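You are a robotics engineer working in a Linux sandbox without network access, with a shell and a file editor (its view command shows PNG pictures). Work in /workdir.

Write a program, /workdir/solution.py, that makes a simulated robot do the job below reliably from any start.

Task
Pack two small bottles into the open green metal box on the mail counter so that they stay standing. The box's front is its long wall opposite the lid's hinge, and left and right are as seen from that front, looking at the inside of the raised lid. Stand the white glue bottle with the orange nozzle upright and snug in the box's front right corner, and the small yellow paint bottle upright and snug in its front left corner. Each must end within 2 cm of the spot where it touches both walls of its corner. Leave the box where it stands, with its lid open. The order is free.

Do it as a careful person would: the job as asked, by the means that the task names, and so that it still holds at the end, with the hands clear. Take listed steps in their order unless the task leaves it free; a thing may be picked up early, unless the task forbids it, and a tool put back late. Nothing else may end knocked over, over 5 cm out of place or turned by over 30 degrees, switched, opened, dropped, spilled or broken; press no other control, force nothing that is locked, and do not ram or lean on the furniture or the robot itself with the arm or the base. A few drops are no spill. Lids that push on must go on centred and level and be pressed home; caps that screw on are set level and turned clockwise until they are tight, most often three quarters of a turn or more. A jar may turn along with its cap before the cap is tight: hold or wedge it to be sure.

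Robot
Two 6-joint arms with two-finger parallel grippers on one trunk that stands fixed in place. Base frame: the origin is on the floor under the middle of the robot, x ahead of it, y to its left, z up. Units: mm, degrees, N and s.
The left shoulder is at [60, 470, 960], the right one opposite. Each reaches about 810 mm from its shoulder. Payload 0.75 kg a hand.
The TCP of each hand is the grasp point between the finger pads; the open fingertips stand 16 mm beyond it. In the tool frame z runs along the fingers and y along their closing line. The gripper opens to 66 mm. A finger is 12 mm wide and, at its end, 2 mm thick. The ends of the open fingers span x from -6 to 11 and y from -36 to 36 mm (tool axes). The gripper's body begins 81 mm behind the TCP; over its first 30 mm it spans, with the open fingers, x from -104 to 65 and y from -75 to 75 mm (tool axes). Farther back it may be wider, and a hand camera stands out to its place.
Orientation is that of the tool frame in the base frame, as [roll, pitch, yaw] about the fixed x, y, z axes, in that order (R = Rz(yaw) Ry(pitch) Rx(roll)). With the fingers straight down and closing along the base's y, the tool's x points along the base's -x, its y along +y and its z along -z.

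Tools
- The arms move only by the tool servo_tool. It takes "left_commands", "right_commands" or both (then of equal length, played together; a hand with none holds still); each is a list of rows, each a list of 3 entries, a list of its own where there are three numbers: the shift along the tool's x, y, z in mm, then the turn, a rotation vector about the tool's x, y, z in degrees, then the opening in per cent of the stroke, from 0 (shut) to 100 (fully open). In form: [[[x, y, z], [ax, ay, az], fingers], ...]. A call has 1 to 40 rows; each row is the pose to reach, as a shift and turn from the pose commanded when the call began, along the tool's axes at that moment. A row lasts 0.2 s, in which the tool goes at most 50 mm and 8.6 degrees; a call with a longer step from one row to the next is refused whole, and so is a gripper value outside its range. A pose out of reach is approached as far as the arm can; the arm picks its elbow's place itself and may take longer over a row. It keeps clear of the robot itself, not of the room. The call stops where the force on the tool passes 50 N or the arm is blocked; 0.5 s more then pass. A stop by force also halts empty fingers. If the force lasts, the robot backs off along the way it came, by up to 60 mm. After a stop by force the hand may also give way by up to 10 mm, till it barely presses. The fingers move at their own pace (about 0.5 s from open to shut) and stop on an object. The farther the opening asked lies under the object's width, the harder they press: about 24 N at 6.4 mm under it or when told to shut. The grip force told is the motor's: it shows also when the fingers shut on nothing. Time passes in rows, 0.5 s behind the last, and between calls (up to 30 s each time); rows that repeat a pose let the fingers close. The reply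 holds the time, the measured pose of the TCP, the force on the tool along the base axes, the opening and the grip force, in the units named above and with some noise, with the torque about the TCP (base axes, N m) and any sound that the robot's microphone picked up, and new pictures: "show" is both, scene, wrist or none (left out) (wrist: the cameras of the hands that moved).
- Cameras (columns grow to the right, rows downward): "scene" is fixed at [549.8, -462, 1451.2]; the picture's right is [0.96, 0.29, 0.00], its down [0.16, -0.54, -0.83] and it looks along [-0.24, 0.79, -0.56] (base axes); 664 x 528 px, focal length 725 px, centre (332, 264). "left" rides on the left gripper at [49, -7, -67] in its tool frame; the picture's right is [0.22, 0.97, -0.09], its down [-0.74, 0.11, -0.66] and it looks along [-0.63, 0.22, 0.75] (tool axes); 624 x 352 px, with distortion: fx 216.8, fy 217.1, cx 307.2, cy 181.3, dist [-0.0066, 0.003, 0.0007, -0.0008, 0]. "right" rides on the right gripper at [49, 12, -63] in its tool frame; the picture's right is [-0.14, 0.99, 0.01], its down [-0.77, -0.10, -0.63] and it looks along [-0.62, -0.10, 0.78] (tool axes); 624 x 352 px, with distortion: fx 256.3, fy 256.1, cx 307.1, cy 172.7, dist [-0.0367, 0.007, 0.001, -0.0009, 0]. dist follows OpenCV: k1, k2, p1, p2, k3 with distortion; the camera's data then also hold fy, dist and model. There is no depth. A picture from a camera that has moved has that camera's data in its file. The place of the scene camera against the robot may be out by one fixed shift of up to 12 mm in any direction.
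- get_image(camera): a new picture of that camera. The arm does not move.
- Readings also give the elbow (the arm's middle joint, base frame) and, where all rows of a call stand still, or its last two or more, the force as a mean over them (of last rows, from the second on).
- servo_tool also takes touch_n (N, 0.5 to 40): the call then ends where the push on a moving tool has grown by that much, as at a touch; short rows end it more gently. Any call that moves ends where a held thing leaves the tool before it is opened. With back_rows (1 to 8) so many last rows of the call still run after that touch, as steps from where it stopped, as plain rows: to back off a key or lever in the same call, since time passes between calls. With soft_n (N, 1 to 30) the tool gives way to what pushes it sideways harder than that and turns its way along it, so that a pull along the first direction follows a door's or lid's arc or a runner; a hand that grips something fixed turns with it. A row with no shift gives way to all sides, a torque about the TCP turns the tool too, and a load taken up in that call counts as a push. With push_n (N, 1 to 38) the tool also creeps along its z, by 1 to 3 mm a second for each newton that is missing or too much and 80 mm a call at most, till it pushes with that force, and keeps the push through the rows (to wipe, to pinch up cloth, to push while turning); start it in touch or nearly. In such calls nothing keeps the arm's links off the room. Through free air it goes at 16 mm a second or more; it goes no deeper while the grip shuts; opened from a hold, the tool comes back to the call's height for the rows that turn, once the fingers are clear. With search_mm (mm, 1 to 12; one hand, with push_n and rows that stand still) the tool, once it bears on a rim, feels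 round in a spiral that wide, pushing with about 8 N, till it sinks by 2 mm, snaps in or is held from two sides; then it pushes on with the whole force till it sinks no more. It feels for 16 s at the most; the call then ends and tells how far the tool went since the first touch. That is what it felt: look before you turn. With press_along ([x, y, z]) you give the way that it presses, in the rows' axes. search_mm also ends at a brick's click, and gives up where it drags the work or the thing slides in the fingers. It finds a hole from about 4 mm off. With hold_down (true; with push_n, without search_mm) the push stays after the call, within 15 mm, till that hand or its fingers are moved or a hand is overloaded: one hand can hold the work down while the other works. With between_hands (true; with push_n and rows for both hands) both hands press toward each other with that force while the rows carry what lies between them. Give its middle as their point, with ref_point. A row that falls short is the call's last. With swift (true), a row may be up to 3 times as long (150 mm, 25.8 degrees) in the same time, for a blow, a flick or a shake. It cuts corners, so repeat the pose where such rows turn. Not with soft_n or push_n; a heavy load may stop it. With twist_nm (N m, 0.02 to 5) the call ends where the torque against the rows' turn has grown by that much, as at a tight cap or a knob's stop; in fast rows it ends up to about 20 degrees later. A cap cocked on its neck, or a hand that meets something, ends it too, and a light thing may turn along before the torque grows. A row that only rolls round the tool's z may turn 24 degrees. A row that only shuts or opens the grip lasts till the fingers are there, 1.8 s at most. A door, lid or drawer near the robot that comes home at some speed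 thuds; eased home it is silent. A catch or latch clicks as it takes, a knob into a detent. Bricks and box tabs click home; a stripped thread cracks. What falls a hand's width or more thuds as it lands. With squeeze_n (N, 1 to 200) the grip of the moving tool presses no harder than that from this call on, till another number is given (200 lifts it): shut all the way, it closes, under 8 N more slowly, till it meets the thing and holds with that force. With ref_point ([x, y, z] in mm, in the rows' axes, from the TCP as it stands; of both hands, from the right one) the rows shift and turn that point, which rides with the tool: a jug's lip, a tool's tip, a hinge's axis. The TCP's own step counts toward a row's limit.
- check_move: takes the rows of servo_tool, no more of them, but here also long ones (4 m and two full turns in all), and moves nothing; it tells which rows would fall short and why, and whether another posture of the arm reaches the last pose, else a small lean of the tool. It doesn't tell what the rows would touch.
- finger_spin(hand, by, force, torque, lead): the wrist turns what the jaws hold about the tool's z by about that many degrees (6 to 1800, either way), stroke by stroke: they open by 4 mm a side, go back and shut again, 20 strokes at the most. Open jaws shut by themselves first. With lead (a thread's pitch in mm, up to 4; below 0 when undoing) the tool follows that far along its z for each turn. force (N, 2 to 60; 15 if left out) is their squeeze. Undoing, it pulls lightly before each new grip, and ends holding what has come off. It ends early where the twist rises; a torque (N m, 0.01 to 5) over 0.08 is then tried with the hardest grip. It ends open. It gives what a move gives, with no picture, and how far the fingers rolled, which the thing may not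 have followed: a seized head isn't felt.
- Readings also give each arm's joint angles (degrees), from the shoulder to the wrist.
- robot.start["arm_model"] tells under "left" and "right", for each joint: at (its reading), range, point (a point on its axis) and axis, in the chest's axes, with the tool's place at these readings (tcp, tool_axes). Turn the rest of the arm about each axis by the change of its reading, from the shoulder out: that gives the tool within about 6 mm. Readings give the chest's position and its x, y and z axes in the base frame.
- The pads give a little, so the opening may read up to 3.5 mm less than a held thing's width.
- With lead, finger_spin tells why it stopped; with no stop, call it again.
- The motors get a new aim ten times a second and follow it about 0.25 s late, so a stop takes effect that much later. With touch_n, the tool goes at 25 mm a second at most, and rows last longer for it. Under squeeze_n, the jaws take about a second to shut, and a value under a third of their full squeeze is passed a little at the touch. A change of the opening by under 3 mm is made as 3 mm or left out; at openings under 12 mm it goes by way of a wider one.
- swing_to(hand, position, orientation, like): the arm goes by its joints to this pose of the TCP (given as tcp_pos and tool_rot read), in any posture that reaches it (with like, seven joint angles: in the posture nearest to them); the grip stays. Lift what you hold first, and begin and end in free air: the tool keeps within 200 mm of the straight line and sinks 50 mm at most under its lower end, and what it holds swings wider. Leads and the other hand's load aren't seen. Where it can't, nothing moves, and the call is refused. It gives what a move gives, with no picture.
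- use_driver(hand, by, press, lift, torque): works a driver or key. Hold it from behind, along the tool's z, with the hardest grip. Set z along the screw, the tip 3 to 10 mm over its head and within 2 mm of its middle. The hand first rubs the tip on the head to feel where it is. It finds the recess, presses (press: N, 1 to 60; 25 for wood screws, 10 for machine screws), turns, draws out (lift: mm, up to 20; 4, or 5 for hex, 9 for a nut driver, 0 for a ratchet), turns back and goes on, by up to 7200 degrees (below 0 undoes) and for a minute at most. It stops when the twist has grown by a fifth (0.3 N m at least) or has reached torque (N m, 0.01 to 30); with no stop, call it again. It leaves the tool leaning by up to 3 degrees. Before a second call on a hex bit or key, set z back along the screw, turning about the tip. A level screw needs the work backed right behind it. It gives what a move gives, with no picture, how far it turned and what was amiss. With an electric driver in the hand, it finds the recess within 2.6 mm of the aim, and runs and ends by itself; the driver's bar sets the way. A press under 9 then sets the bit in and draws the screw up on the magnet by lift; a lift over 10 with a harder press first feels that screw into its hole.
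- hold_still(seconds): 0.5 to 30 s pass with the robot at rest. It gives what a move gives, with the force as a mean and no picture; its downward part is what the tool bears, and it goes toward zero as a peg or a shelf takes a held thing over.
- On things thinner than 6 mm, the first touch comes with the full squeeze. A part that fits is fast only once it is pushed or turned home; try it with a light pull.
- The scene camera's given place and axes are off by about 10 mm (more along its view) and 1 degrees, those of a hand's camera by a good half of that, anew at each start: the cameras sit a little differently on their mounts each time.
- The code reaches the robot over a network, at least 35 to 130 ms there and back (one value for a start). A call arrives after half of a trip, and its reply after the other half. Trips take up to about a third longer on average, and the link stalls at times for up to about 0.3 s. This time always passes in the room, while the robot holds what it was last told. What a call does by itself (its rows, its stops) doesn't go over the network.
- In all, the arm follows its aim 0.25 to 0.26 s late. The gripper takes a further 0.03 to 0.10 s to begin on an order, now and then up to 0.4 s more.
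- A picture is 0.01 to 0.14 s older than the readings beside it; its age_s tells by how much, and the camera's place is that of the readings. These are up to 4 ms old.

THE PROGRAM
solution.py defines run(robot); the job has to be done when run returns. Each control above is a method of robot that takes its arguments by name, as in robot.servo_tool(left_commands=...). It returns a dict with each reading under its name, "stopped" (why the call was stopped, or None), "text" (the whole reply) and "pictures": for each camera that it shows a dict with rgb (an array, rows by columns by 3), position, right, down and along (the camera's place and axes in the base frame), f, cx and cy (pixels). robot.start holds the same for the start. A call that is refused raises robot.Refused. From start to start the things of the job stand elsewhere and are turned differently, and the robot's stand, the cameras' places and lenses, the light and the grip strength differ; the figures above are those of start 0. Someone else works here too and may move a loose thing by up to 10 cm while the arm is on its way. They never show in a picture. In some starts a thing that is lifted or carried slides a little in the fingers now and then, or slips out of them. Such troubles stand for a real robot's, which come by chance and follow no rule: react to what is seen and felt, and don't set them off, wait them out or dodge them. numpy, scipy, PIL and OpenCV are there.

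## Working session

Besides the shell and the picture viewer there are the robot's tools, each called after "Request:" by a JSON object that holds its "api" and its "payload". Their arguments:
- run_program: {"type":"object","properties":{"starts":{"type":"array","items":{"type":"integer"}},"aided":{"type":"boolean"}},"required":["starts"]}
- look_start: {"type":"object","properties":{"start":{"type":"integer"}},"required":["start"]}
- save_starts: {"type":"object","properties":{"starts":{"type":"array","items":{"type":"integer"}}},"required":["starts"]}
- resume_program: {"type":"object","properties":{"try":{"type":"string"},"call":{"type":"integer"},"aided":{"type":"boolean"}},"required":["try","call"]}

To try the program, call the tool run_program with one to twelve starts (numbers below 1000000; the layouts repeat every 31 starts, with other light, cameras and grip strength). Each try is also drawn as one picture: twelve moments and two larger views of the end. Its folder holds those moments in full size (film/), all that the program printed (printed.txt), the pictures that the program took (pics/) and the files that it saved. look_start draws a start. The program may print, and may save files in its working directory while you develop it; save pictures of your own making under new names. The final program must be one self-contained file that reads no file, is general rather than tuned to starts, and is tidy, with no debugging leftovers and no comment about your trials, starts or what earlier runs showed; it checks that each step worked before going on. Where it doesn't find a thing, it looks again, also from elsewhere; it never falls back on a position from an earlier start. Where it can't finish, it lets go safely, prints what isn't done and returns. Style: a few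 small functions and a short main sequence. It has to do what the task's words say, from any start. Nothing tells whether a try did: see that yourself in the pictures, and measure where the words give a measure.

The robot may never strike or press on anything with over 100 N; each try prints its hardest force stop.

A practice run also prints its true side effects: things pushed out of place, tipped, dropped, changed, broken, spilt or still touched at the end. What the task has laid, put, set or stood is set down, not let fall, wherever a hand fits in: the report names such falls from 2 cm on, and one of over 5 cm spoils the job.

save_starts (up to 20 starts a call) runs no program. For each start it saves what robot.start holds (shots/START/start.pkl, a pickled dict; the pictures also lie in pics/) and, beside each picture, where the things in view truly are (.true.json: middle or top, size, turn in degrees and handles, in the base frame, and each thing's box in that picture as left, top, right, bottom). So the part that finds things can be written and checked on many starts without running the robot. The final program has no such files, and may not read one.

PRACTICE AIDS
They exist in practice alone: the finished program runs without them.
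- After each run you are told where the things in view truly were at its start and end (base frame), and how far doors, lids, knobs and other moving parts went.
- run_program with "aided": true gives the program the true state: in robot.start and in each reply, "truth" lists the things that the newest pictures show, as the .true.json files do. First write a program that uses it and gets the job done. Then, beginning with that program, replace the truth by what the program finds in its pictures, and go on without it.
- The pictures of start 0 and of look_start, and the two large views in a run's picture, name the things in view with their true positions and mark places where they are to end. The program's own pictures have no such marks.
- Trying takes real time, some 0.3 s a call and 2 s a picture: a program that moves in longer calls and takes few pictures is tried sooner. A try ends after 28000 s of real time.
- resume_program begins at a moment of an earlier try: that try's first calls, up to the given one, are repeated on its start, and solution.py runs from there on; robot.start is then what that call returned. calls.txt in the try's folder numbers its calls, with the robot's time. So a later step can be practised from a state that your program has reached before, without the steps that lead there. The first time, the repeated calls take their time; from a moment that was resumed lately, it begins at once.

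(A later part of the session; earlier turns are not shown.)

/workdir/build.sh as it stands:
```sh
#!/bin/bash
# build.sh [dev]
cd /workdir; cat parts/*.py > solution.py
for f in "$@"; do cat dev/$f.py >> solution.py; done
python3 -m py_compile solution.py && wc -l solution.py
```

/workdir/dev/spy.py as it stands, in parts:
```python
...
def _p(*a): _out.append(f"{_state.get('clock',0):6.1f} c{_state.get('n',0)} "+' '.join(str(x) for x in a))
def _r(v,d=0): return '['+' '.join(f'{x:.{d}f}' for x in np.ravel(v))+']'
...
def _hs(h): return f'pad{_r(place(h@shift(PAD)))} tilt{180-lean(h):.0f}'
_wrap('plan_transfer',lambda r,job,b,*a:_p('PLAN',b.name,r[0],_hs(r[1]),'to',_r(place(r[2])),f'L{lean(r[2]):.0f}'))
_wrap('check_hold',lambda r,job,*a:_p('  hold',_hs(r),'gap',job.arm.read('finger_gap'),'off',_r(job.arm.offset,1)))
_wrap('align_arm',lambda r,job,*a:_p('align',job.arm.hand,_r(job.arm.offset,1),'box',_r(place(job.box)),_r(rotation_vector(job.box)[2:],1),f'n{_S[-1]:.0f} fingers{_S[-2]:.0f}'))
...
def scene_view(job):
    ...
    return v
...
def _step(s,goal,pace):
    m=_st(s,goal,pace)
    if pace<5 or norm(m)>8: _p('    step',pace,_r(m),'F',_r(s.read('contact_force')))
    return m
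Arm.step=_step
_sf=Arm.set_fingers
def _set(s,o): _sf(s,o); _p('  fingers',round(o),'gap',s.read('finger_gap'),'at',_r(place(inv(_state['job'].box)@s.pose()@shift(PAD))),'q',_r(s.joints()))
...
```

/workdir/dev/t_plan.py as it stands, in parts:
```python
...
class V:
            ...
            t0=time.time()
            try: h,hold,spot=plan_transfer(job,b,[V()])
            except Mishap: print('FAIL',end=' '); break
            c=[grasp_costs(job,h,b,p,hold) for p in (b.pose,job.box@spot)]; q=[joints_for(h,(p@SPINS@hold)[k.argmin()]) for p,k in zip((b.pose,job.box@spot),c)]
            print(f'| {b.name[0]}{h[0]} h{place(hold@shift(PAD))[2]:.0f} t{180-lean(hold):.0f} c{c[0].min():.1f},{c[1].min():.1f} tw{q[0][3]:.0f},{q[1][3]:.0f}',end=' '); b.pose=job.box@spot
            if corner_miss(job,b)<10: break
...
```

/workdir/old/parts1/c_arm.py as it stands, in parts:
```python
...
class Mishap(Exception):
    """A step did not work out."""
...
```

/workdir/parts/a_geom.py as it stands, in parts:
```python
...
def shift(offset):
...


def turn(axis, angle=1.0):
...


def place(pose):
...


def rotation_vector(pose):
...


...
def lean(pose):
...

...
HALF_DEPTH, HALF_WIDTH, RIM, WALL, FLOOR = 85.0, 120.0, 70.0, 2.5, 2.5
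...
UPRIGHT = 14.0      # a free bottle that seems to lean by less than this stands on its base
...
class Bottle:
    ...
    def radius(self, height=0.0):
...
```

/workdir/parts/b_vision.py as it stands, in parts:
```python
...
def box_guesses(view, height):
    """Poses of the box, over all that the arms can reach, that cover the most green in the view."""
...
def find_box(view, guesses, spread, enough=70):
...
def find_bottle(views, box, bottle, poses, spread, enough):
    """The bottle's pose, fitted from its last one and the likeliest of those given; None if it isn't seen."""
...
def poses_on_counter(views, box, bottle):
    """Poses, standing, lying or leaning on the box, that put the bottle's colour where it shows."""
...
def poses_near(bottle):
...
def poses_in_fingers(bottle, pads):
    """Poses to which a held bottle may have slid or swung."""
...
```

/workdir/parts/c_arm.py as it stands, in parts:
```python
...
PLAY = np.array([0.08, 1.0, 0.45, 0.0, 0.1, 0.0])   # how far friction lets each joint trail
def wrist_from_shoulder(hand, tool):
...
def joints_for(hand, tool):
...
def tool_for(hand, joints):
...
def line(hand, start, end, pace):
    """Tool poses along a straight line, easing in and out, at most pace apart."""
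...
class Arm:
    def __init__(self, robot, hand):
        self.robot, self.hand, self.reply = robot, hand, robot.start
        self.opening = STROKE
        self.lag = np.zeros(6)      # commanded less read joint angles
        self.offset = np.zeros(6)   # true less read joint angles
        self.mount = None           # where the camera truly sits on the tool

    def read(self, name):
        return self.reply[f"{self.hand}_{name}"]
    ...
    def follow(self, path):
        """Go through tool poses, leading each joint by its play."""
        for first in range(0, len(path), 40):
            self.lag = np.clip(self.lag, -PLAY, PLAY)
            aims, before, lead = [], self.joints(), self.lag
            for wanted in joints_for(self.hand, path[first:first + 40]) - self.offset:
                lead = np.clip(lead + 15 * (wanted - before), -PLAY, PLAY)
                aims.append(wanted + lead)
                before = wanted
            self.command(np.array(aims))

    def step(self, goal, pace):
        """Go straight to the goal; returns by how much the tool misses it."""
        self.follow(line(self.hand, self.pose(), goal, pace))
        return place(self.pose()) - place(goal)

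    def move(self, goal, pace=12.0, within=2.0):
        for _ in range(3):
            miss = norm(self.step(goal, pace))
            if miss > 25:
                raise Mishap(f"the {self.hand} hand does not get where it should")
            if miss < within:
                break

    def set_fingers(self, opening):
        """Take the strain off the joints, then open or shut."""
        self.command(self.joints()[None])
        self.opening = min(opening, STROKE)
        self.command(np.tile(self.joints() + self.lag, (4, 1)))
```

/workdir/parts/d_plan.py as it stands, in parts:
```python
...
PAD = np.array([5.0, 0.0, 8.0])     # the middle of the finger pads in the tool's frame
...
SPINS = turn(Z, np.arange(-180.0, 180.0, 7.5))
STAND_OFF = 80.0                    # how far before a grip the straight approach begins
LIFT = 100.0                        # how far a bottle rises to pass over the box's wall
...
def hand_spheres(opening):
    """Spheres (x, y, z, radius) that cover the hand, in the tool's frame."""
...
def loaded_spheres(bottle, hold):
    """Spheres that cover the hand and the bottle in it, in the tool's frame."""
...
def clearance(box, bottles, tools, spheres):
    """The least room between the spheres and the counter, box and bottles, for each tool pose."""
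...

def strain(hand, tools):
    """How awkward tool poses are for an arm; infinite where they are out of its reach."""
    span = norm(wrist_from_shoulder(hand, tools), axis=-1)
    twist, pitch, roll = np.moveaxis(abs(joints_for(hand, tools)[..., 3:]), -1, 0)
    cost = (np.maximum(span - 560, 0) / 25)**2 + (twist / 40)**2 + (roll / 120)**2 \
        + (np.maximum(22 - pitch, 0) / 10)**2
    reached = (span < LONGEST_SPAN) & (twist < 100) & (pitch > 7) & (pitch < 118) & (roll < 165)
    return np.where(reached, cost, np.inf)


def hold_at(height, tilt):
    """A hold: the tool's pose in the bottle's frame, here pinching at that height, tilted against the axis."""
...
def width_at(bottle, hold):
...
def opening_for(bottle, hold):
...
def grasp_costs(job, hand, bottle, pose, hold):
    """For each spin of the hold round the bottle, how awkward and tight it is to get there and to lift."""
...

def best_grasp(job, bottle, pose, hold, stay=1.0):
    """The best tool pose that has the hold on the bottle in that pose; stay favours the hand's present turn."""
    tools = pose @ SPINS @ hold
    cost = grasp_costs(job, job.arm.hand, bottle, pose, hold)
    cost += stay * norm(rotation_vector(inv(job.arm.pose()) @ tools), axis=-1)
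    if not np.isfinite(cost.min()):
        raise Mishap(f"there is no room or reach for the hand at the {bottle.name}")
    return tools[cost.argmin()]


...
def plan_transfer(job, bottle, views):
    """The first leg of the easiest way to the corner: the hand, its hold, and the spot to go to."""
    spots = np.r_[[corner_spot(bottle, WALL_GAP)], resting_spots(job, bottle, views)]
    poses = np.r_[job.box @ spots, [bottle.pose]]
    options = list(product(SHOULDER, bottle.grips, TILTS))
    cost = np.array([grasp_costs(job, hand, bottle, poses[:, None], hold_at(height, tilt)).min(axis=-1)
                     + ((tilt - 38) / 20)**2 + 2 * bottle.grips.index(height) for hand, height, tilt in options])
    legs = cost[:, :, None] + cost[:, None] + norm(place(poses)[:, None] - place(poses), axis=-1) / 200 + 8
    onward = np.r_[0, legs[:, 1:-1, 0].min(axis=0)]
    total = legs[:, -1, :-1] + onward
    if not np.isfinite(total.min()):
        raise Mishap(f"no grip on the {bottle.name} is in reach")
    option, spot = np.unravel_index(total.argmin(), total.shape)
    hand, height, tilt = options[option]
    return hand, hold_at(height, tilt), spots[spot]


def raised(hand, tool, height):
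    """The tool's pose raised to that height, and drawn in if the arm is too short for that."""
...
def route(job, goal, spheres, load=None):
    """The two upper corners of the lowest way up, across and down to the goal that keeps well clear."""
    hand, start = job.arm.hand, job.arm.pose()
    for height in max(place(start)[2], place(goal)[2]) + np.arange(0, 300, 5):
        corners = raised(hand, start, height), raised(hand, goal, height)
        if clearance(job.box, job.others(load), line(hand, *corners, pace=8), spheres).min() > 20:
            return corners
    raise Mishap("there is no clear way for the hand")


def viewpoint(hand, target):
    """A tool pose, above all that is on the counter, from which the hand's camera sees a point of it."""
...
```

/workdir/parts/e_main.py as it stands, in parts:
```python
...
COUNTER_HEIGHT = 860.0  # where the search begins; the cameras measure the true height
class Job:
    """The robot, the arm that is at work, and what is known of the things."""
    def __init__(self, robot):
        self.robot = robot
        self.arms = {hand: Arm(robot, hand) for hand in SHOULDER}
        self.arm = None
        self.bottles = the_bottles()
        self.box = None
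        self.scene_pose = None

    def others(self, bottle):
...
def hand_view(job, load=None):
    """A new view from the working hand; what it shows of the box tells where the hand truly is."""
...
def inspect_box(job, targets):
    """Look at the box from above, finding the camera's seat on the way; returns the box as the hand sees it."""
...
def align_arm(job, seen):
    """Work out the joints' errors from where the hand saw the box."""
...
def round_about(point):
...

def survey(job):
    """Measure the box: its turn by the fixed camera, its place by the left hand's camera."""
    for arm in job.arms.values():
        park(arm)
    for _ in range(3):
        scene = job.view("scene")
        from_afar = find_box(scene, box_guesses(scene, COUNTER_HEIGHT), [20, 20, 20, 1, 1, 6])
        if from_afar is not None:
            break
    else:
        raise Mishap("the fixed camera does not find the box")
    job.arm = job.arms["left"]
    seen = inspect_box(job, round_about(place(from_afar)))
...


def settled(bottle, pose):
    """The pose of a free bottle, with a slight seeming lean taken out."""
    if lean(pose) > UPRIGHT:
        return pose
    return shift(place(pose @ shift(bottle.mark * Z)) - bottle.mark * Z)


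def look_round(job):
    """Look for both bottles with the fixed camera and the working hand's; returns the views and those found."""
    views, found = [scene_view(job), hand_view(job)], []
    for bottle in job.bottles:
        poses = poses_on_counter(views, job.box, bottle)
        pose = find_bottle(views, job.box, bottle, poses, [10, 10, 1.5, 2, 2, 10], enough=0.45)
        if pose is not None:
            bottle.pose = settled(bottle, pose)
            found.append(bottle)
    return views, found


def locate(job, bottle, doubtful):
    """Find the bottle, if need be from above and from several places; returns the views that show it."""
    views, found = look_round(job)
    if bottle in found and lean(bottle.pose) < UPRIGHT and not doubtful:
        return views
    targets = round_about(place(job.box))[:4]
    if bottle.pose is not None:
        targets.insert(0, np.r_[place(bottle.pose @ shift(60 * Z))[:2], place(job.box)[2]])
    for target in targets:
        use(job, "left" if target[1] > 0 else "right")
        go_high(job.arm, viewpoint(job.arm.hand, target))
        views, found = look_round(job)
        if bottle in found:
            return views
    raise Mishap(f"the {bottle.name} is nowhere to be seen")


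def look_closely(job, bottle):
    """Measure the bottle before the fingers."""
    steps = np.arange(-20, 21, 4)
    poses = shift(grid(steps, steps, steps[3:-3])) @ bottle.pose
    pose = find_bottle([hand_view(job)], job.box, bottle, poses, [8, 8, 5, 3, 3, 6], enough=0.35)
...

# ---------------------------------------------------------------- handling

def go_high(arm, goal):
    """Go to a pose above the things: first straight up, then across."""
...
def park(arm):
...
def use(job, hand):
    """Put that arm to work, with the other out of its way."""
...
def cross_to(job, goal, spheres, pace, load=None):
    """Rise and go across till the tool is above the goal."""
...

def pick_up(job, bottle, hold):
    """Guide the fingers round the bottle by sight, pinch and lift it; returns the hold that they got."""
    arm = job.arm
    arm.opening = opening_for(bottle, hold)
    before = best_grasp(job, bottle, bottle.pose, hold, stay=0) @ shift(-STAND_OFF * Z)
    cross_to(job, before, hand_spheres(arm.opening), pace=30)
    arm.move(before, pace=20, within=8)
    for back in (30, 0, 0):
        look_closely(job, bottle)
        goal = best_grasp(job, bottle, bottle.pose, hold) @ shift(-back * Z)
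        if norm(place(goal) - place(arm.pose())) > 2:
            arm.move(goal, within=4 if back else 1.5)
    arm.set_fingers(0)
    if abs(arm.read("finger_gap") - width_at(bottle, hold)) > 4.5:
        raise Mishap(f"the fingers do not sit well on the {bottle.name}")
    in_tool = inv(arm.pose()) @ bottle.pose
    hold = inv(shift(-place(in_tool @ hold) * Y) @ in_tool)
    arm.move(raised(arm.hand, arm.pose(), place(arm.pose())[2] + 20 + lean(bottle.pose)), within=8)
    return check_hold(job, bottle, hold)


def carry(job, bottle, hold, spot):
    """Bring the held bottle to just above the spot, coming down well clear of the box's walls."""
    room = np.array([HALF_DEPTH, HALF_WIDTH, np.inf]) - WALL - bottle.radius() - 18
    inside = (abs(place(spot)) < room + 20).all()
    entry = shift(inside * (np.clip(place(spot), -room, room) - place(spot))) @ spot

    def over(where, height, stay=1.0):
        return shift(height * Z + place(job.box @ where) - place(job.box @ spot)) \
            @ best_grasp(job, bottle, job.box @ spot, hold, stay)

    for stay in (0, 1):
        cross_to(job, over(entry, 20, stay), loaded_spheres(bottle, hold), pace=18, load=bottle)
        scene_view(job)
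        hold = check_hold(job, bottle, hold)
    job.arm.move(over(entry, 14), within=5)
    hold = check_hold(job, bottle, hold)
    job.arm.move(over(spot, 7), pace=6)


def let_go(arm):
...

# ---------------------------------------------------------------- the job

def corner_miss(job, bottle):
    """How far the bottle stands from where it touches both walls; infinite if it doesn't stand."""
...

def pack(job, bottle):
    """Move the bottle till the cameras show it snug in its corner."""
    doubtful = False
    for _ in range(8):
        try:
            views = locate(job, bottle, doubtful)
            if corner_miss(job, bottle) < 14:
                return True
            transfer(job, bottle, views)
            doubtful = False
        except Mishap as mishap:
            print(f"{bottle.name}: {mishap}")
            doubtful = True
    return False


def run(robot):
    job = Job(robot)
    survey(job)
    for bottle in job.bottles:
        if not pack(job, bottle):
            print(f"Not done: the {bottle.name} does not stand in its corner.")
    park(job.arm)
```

```bash
cd /workdir && cp -r parts old/parts2 && python3 - <<'EOF'
import re
def sub(f,a,b):
    s=open(f).read(); assert s.count(a)==1,(f,a,s.count(a)); open(f,'w').write(s.replace(a,b))
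f='parts/c_arm.py'
sub(f,"""        for first in range(0, len(path), 40):
            self.lag = np.clip(self.lag, -PLAY, PLAY)
""","""        for first in range(0, len(path), 40):
""")
sub(f,'''        """Go straight to the goal; returns by how much the tool misses it."""
        self.follow(line(self.hand, self.pose(), goal, pace))
        return place(self.pose()) - place(goal)
''','''        """Go straight to the goal, making up for what the joints have sagged; returns the miss."""
        self.lag = np.clip(self.lag, -PLAY, PLAY)
        self.follow(line(self.hand, self.pose(), goal, pace))
        return norm(place(self.pose()) - place(goal))
''')
sub(f,"miss = norm(self.step(goal, pace))","miss = self.step(goal, pace)")
sub(f,'''    def set_fingers(self''','''    def lower(self):
        """Go down bit by bit till what the hand holds is borne."""
        start = self.pose()
        for depth in range(6, 240, 6):
            before = place(self.pose())[2]
            self.follow(shift(np.outer([3 - depth, -depth], Z)) @ start)
            if not self.holds() or (depth > 6 and before - place(self.pose())[2] < 2):
                break

    def set_fingers(self''')
sub(f,"""        self.mount = None           # where the camera truly sits on the tool
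""","""        self.mount = None           # where the camera truly sits on the tool
        self.hold = None            # the tool's pose in the frame of the bottle that it holds
""")

f='parts/d_plan.py'
sub(f,'''def strain(hand, tools):
    """How awkward tool poses are for an arm; infinite where they are out of its reach."""
    span = norm(wrist_from_shoulder(hand, tools), axis=-1)
    twist, pitch, roll = np.moveaxis(abs(joints_for(hand, tools)[..., 3:]), -1, 0)
    cost = (np.maximum(span - 560, 0) / 25)**2 + (twist / 40)**2 + (roll / 120)**2 \\
        + (np.maximum(22 - pitch, 0) / 10)**2
''','''def strain(hand, tools):
    """How awkward tool poses are for an arm; infinite where they are out of its reach."""
    span = norm(wrist_from_shoulder(hand, tools), axis=-1)
    twist, pitch, roll = np.moveaxis(abs(joints_for(hand, tools)[..., 3:]), -1, 0)
    cost = (np.maximum(span - 560, 0) / 10)**2 + (twist / 30)**2 + (roll / 120)**2 \\
        + (np.maximum(22 - pitch, 0) / 7)**2
''')
sub(f,'''def best_grasp(job, bottle, pose, hold, stay=1.0):
    """The best tool pose that has the hold on the bottle in that pose; stay favours the hand's present turn."""
    tools = pose @ SPINS @ hold
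    cost = grasp_costs(job, job.arm.hand, bottle, pose, hold)
    cost += stay * norm(rotation_vector(inv(job.arm.pose()) @ tools), axis=-1)
''','''def best_grasp(job, bottle, pose, hold, stay=True):
    """The best tool pose that has the hold on the bottle in that pose; stay favours the hand's present turn.

    A bottle that is already in the hand may lean a little where that gains reach.
    """
    leans = np.arange(-8, 9, 2) if job.arm.holds() else np.zeros(1)
    holds = turn(hold[:3, 1], leans) @ hold
    tools = (pose @ SPINS @ holds[:, None]).reshape(-1, 4, 4)
    cost = np.concatenate([grasp_costs(job, job.arm.hand, bottle, pose, each) + 1.5 * abs(angle)
                           for each, angle in zip(holds, leans)])
    cost += 0.5 * stay * norm(rotation_vector(inv(job.arm.pose()) @ tools), axis=-1)
''')
sub(f,'''    """The first leg of the easiest way to the corner: the hand, its hold, and the spot to go to."""''',
'''    """The first leg of the easiest way to the corner: the hand, its hold, and spots to go to, the best first."""''')
sub(f,'''    legs = cost[:, :, None] + cost[:, None] + norm(place(poses)[:, None] - place(poses), axis=-1) / 200 + 8
''','''    distance = norm(place(poses)[:, None] - place(poses), axis=-1)
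    legs = cost[:, :, None] + cost[:, None] + distance / 200 + 8
''')
sub(f,'''    option, spot = np.unravel_index(total.argmin(), total.shape)
    hand, height, tilt = options[option]
    return hand, hold_at(height, tilt), spots[spot]
''','''    best = total.min(axis=1).argmin()
    hand, height, tilt = options[best]
    return hand, hold_at(height, tilt), spots[np.lexsort([distance[-1, :-1], total[best]])]
''')
sub(f,'''    for height in max(place(start)[2], place(goal)[2]) + np.arange(0, 300, 5):
        corners = raised(hand, start, height), raised(hand, goal, height)
        if clearance(job.box, job.others(load), line(hand, *corners, pace=8), spheres).min() > 20:
''','''    for height in min(place(start)[2], place(goal)[2]) + np.arange(0, 400, 5):
        corners = raised(hand, start, height), raised(hand, goal, height)
        room = clearance(job.box, job.others(load), line(hand, *corners, pace=8), spheres).min()
        if room > (20 if load else 40):
''')

f='parts/e_main.py'
s=open(f).read()
i=s.index('def settled(')
s=s[:s.index('def survey(')]+'''def settled(bottle, pose):
    """The pose of a free bottle, with a slight seeming lean taken out."""
    if lean(pose) > UPRIGHT:
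        return pose
    return shift(place(pose @ shift(bottle.mark * Z)) - bottle.mark * Z)


def note_bottles(job, views):
    """Search the views for both bottles; returns those that show."""
    found = []
    for bottle in job.bottles:
        poses = poses_on_counter(views, job.box, bottle)
        pose = find_bottle(views, job.box, bottle, poses, [10, 10, 1.5, 2, 2, 10], enough=0.45)
        if pose is not None:
            bottle.pose = settled(bottle, pose)
            found.append(bottle)
    return found


def survey(job):
    """Measure the box, its turn by the fixed camera and its place by the left hand's, and note the bottles."""
    for arm in job.arms.values():
        park(arm)
    for _ in range(3):
        scene = job.view("scene")
        from_afar = find_box(scene, box_guesses(scene, COUNTER_HEIGHT), [20, 20, 20, 1, 1, 6])
        if from_afar is not None:
            break
    else:
        raise Mishap("the fixed camera does not find the box")
    seen = inspect_box(job, round_about(place(from_afar)))
    tool = job.arm.pose()
    job.box = shift(place(tool)) @ turn(rotation_vector(from_afar) * Z) @ shift(-place(inv(seen) @ tool))
    job.scene_pose = scene.pose = job.box @ inv(from_afar) @ scene.pose
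    align_arm(job, seen)
    note_bottles(job, [scene])


def locate(job, bottle, doubtful):
    """Find the bottle, if need be from above and from several places; returns the views that show it."""
    views = [scene_view(job), hand_view(job)]
    if bottle in note_bottles(job, views) and lean(bottle.pose) < UPRIGHT and not doubtful:
        return views
    targets = round_about(place(job.box))[:4]
    if bottle.pose is not None:
        targets.insert(0, np.r_[place(bottle.pose @ shift(60 * Z))[:2], place(job.box)[2]])
    for target in targets:
        use(job, "left" if target[1] > 0 else "right")
        go_high(job.arm, viewpoint(job.arm.hand, target))
        views = [scene_view(job), hand_view(job)]
        if bottle in note_bottles(job, views):
            return views
    raise Mishap(f"the {bottle.name} is nowhere to be seen")


def look_closely(job, bottle):
    """Measure the bottle before the fingers."""
    pose = find_bottle([hand_view(job)], job.box, bottle, poses_near(bottle), [8, 8, 5, 3, 3, 6], enough=0.3)
    if pose is None:
        raise Mishap(f"the {bottle.name} is not where it was")
    bottle.pose = settled(bottle, pose)


def check_hold(job, bottle):
    """Measure how the bottle sits in the fingers, in which it may have slid or swung."""
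    arm = job.arm
    bottle.pose = arm.pose() @ inv(arm.hold)
    if not arm.holds():
        raise Mishap(f"the {bottle.name} has left the fingers")
    view = hand_view(job, load=bottle)
    bottle.pose = arm.pose() @ inv(arm.hold)
    poses = poses_in_fingers(bottle, arm.pose() @ shift(PAD))
    pose = find_bottle([view], job.box, bottle, poses, [5, 5, 5, 4, 4, 4], enough=0.3)
    if pose is not None:
        arm.hold = inv(pose) @ arm.pose()


'''+s[s.index('# ---------------------------------------------------------------- handling'):s.index('def pick_up(')]+'''def pick_up(job, bottle, hold):
    """Guide the fingers round the bottle by sight, pinch and lift it."""
    arm = job.arm
    arm.opening = opening_for(bottle, hold)
    before = best_grasp(job, bottle, bottle.pose, hold, stay=False) @ shift(-STAND_OFF * Z)
    cross_to(job, before, hand_spheres(arm.opening), pace=30)
    arm.move(before, pace=20, within=8)
    for back in (30, 0, 0):
        look_closely(job, bottle)
        goal = best_grasp(job, bottle, bottle.pose, hold) @ shift(-back * Z)
        if norm(place(goal) - place(arm.pose())) > 2:
            arm.move(goal, within=4 if back else 1.5)
    arm.set_fingers(0)
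    if abs(arm.read("finger_gap") - width_at(bottle, hold)) > 4.5:
        raise Mishap(f"the fingers do not sit well on the {bottle.name}")
    in_tool = inv(arm.pose()) @ bottle.pose
    arm.hold = inv(shift(-place(in_tool @ hold)[1] * Y) @ in_tool)
    arm.move(raised(arm.hand, arm.pose(), place(arm.pose())[2] + 20 + lean(bottle.pose)), within=8)
    check_hold(job, bottle)


def carry(job, bottle, spot):
    """Bring the held bottle to just above the spot, coming down well clear of the box's walls."""
    arm = job.arm
    room = np.array([HALF_DEPTH, HALF_WIDTH, np.inf]) - WALL - bottle.radius() - 18
    inside = (abs(place(spot)) < room + 20).all()
    entry = shift(inside * (np.clip(place(spot), -room, room) - place(spot))) @ spot

    def over(where, height, stay=True):
        return shift(height * Z + place(job.box @ where) - place(job.box @ spot)) \\
            @ best_grasp(job, bottle, job.box @ spot, arm.hold, stay)

    for stay in (False, True):
        cross_to(job, over(entry, 20, stay), loaded_spheres(bottle, arm.hold), pace=18, load=bottle)
        scene_view(job)
        check_hold(job, bottle)
    arm.move(over(entry, 14), within=5)
    check_hold(job, bottle)
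    arm.move(over(spot, 7), pace=6)


def let_go(arm):
    """Set down what the hand holds, open the fingers and back away."""
    if arm.holds():
        arm.lower()
    arm.set_fingers(max(arm.read("finger_gap"), 20) + 24)
    arm.step(arm.pose() @ shift(-STAND_OFF * Z), pace=14)


def transfer(job, bottle, views):
    """Take the bottle to its corner, or to a spot from which the other hand or another hold can."""
    hand, hold, spots = plan_transfer(job, bottle, views)
    use(job, hand)
    try:
        pick_up(job, bottle, hold)
        for spot in spots:
            try:
                return carry(job, bottle, spot)
            except Mishap:
                check_hold(job, bottle)
    finally:
        if job.arm.opening == 0:
            let_go(job.arm)


'''+s[s.index('# ---------------------------------------------------------------- the job'):]
s=s.replace("        self.arm = None\n","        self.arm = self.arms[\"left\"]\n")
open(f,'w').write(s)

f='dev/spy.py'
sub(f,"_r(place(r[2])),f'L{lean(r[2]):.0f}'))","_r(place(r[2][0]))))")
sub(f,"_p('  hold',_hs(r)","_p('  hold',_hs(job.arm.hold)")
sub(f,"""    if pace<5 or norm(m)>8: _p('    step',pace,_r(m),'F',_r(s.read('contact_force')))
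    return m
Arm.step=_step
""","""    if m>10: _p('    step',pace,_r(place(s.pose())-place(goal)),'F',_r(s.read('contact_force')))
    return m
Arm.step=_step
_lw=Arm.lower; _fo=Arm.follow
def _follow(s,path):
    z=place(s.pose())[2]; _fo(s,path)
    if 'low' in _state: _state['low'].append(f"{z-place(s.pose())[2]:.1f}/{s.read('contact_force')[2]:.0f}N")
def _lower(s):
    _state['low']=[]
    try: _lw(s)
    finally: _p('  lower',*_state.pop('low'))
Arm.lower=_lower; Arm.follow=_follow
""")
f='dev/t_plan.py'
sub(f,"try: h,hold,spot=plan_transfer(job,b,[V()])","try: h,hold,spot=plan_transfer(job,b,[V()]); spot=spot[0]")
sub(f,"tw{q[0][3]:.0f},{q[1][3]:.0f}'","tw{q[0][3]:.0f},{q[1][3]:.0f} s{max(norm(wrist_from_shoulder(h,shift(LIFT*Z)@tool_for(h,x))) for x in q):.0f} p{min(x[4] for x in q):.0f}'")
EOF
grep -n "in_tool" parts/e_main.py; python3 dev/t_plan.py
```

```text
206:    in_tool = inv(arm.pose()) @ bottle.pose
207:    arm.hold = inv(shift(-place(in_tool @ hold)[1] * Y) @ in_tool)
0 [516. 300. 856.] | pl h90 t45 c0.2,1.3 tw5,-19 s566 p12 | gl h108 t45 c0.1,0.2 tw1,6 s564 p18 
1 [547. 221. 864.] | pr h90 t40 c0.0,0.1 tw-0,-1 s564 p32 [ -35 -245]| pl h90 t45 c1.5,0.7 tw3,15 s577 p15 | gl h108 t50 c1.5,0.6 tw6,-3 s577 p15 
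2 [540. 233. 850.] | pr h90 t45 c0.0,0.5 tw-2,-5 s570 p24 [ -35 -210]| pl h90 t40 c0.0,0.2 tw0,10 s557 p19 | gl h108 t55 c1.8,4.1 tw-6,-57 s579 p23 
3 [602. 134. 862.] | pr h90 t45 c0.1,0.1 tw-5,6 s563 p19 [ -35 -175]| pl h90 t55 c1.2,4.1 tw5,-56 s575 p21 | gr h108 t55 c0.6,5.0 tw8,-5 s591 p14 
4 [586.  86. 866.] | pr h90 t50 c0.8,3.0 tw-1,1 s585 p13 [-35 -70]| pl h90 t50 c0.1,1.1 tw-5,9 s565 p12 | gr h108 t50 c0.0,0.5 tw-1,1 s570 p24 
5 [539. 235. 852.] | pr h90 t50 c0.4,0.0 tw-2,2 s560 p16 [ -35 -210]| pl h90 t40 c0.1,0.1 tw3,-1 s563 p19 | gl h108 t50 c3.6,1.1 tw5,13 s587 p12 
6 [565. 244. 868.] | pl h90 t60 c2.3,4.1 tw12,-51 s580 p17 | gl h108 t50 c0.8,0.4 tw3,4 s573 p16 
7 [608. 151. 864.] | pr h90 t50 c0.1,0.6 tw-2,6 s571 p19 [ -35 -175]| pl h90 t55 c2.9,4.1 tw-5,-56 s584 p23 | gr h108 t60 c1.1,5.9 tw13,-10 s594 p16 
8 [552. 235. 860.] | pl h90 t65 c3.2,4.4 tw8,-53 s578 p9 | gl h108 t55 c0.9,3.0 tw4,45 s573 p9 
9 [573.  47. 850.] | pr h90 t50 c1.2,0.3 tw-0,-6 s568 p11 [-35 -35]| pl h90 t45 c0.9,0.2 tw-6,-10 s573 p18 | gr h108 t50 c0.0,0.0 tw2,1 s556 p21 
10 [561. 231. 856.] | pr h90 t50 c0.0,1.2 tw2,8 s575 p20 [ -35 -210]| pl h90 t45 c0.3,0.9 tw4,1 s567 p12 | gl h108 t65 c4.8,5.5 tw15,66 s588 p13 
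12 [534.  95. 852.] | pr h90 t45 c0.3,0.7 tw-2,6 s572 p17 [-35 -70]| pl h90 t40 c0.0,0.1 tw-2,-9 s560 p22 | gr h108 t45 c0.0,0.0 tw-6,6 s557 p27 
13 [569. 177. 864.] | pr h90 t35 c0.0,0.0 tw-4,4 s544 p39 [ -35 -280]| pl h90 t65 c3.2,5.1 tw22,-61 s577 p10 | gr h108 t60 c1.3,4.0 tw-19,-6 s588 p12 
14 [515. 250. 860.] | pr h90 t40 c0.0,0.0 tw-2,3 s555 p33 [ -35 -315]| pl h90 t55 c1.4,3.2 tw10,-42 s577 p22 | gl h108 t45 c1.3,0.1 tw-3,-5 s576 p20 
16 [603. 139. 850.] | pr h90 t45 c0.0,0.1 tw-2,-3 s565 p21 [ -35 -175]| pl h90 t55 c1.1,4.1 tw9,56 s574 p20 | gr h108 t55 c0.6,4.9 tw9,0 s591 p15 
17 [576. 285. 864.] | pl h90 t55 c2.2,3.6 tw-1,47 s581 p23 | gl h108 t55 c3.0,3.0 tw3,45 s585 p9 
18 [549. 231. 858.] | pl h90 t60 c1.5,4.1 tw11,-51 s573 p15 | gl h108 t50 c3.9,0.8 tw5,10 s588 p14 
19 [533. 186. 866.] | pr h90 t40 c0.0,0.0 tw1,-4 s544 p34 [ -35 -245]| pl h90 t55 c0.5,3.6 tw-2,46 s569 p20 | gr h108 t60 c1.0,1.5 tw13,5 s576 p13 
20 [556. 179. 862.] | pr h90 t45 c0.0,0.5 tw3,-3 s570 p20 [ -35 -175]| pl h90 t45 c0.1,0.6 tw-1,2 s564 p14 | gr h108 t60 c2.3,2.4 tw-19,-1 s581 p8 
21 [621. 128. 852.] | pr h90 t65 c5.6,5.1 tw-67,38 s586 p14 [-35 -70]| pl h90 t45 c0.2,0.1 tw2,9 s566 p19 | gr h108 t60 c1.9,2.3 tw18,-2 s580 p9 
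22 [581. 243. 860.] | pl h90 t60 c4.6,4.4 tw4,-55 s590 p18 | gl h108 t60 c3.3,4.8 tw9,63 s585 p19 
23 [584. 225. 854.] | pr h90 t55 c1.5,0.5 tw12,-11 s568 p10 [ -35 -210]| pl h90 t45 c2.6,0.8 tw1,-5 s583 p13 | gl h108 t65 c4.4,5.7 tw9,69 s586 p12 
24 [548. 207. 852.] | pl h90 t65 c7.1,4.6 tw25,-55 s593 p14 | gl h108 t50 c1.1,0.8 tw-4,14 s574 p14 
25 [625. 105. 858.] | pr h90 t60 c3.8,5.8 tw-68,5 s593 p19 [-35 -70]| pl h90 t50 c3.2,1.1 tw2,-6 s585 p12 | gr h108 t60 c2.1,1.7 tw1,8 s579 p17 
27 [596. 214. 856.] | pl h90 t65 c7.3,5.2 tw41,-62 s592 p18 | gl h108 t55 c1.2,2.0 tw10,18 s575 p9 
28 [622.  93. 854.] | pr h90 t60 c4.9,1.9 tw64,12 s576 p15 [-35 -70]| pl h90 t50 c0.9,0.9 tw-7,-1 s573 p13 | gr h108 t55 c0.2,1.1 tw-6,7 s575 p18 
29 [594. 189. 858.] | pr h90 t50 c0.4,2.0 tw-14,-6 s580 p17 [ -35 -175]| pl h90 t45 c1.3,0.4 tw4,10 s576 p16 | gr h108 t55 c0.2,0.7 tw-4,-8 s571 p20 [ -35 -175]| gl h108 t50 c0.3,0.2 tw5,-10 s567 p19 
30 [581. 137. 858.] | pr h90 t45 c0.1,0.0 tw-9,7 s551 p21 [ -35 -175]| pl h90 t50 c1.5,2.0 tw8,-17 s577 p9 | gr h108 t55 c0.7,1.9 tw4,-6 s579 p14 
46 [557. 122. 852.] | pr h90 t55 c4.1,0.6 tw56,-1 s570 p20 [-35 -70]| pl h90 t40 c0.0,0.1 tw0,8 s555 p22 | gr h108 t50 c0.1,0.6 tw-10,-0 s571 p22 
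0.295032262802124
```

```bash
cd /workdir && python3 - <<'EOF'
f='parts/e_main.py'
s=open(f).read()
s=s[:s.index('def pack(')]+'''def pack(job, bottle):
    """Move the bottle till the cameras show it snug in its corner."""
    doubtful = False
    for _ in range(6):
        try:
            views = locate(job, bottle, doubtful)
            if corner_miss(job, bottle) < SNUG:
                return
            transfer(job, bottle, views)
            doubtful = False
        except Mishap as mishap:
            print(f"Setback with the {bottle.name}: {mishap}")
            doubtful = True


def run(robot):
    job = Job(robot)
    try:
        survey(job)
        for bottle in 2 * job.bottles:      # the second round makes sure that each still stands
            pack(job, bottle)
        park(job.arm)
    except Mishap as mishap:
        print(f"Stopped: {mishap}")
    for bottle in job.bottles:
        if corner_miss(job, bottle) >= SNUG:
            print(f"Not done: the {bottle.name} does not stand in its corner.")
'''
s=s.replace('''# ---------------------------------------------------------------- the job

''','''# ---------------------------------------------------------------- the job

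SNUG = 14.0     # a bottle that is seen nearer than this to its spot is left there


''')
open(f,'w').write(s)
EOF
cat > dev/summ.py <<'EOF'
import sys,glob,re
for d in sorted(glob.glob(f'/workdir/runs/{sys.argv[1]}_*'),key=lambda d:int(d.split('start')[1])):
    try: L=open(d+'/out.txt').read().split('\n')
    except: print(d,'no out'); continue
    print('==',d.split('/')[-1],L[-2].strip())
    o=[]
    for l in L:
        w=l.split(None,2)
        if len(w)<3: continue
        t=w[2]
        if t.startswith('PLAN'): o.append('\n  '+w[1]+' '+t[5:].replace(' bottle','').replace('pad[0 0 ','h['))
        elif t.startswith('hold'):
            h=re.match(r'hold pad(\[.*?\]) tilt(\S+)',t); x=h[1]+h[2]
            if not o or o[-1]!=x: o.append(x)
        elif t.startswith('miss'):
            v=float(t.split()[-1])
            if v<60: o.append(f'm{t[5]}{v:.0f}')
        elif t.startswith('lower'): o.append('low:'+','.join(x.split('/')[0] for x in t.split()[1:]))
        elif t.startswith(('MISHAP','STOP','SOUND','BOX','Trace')) or 'NONE' in t: o.append('<<'+w[1]+' '+t[:70]+'>>')
    print(' '.join(o).lstrip('\n'))
EOF
./build.sh spy
```

```text
1061 solution.py
```

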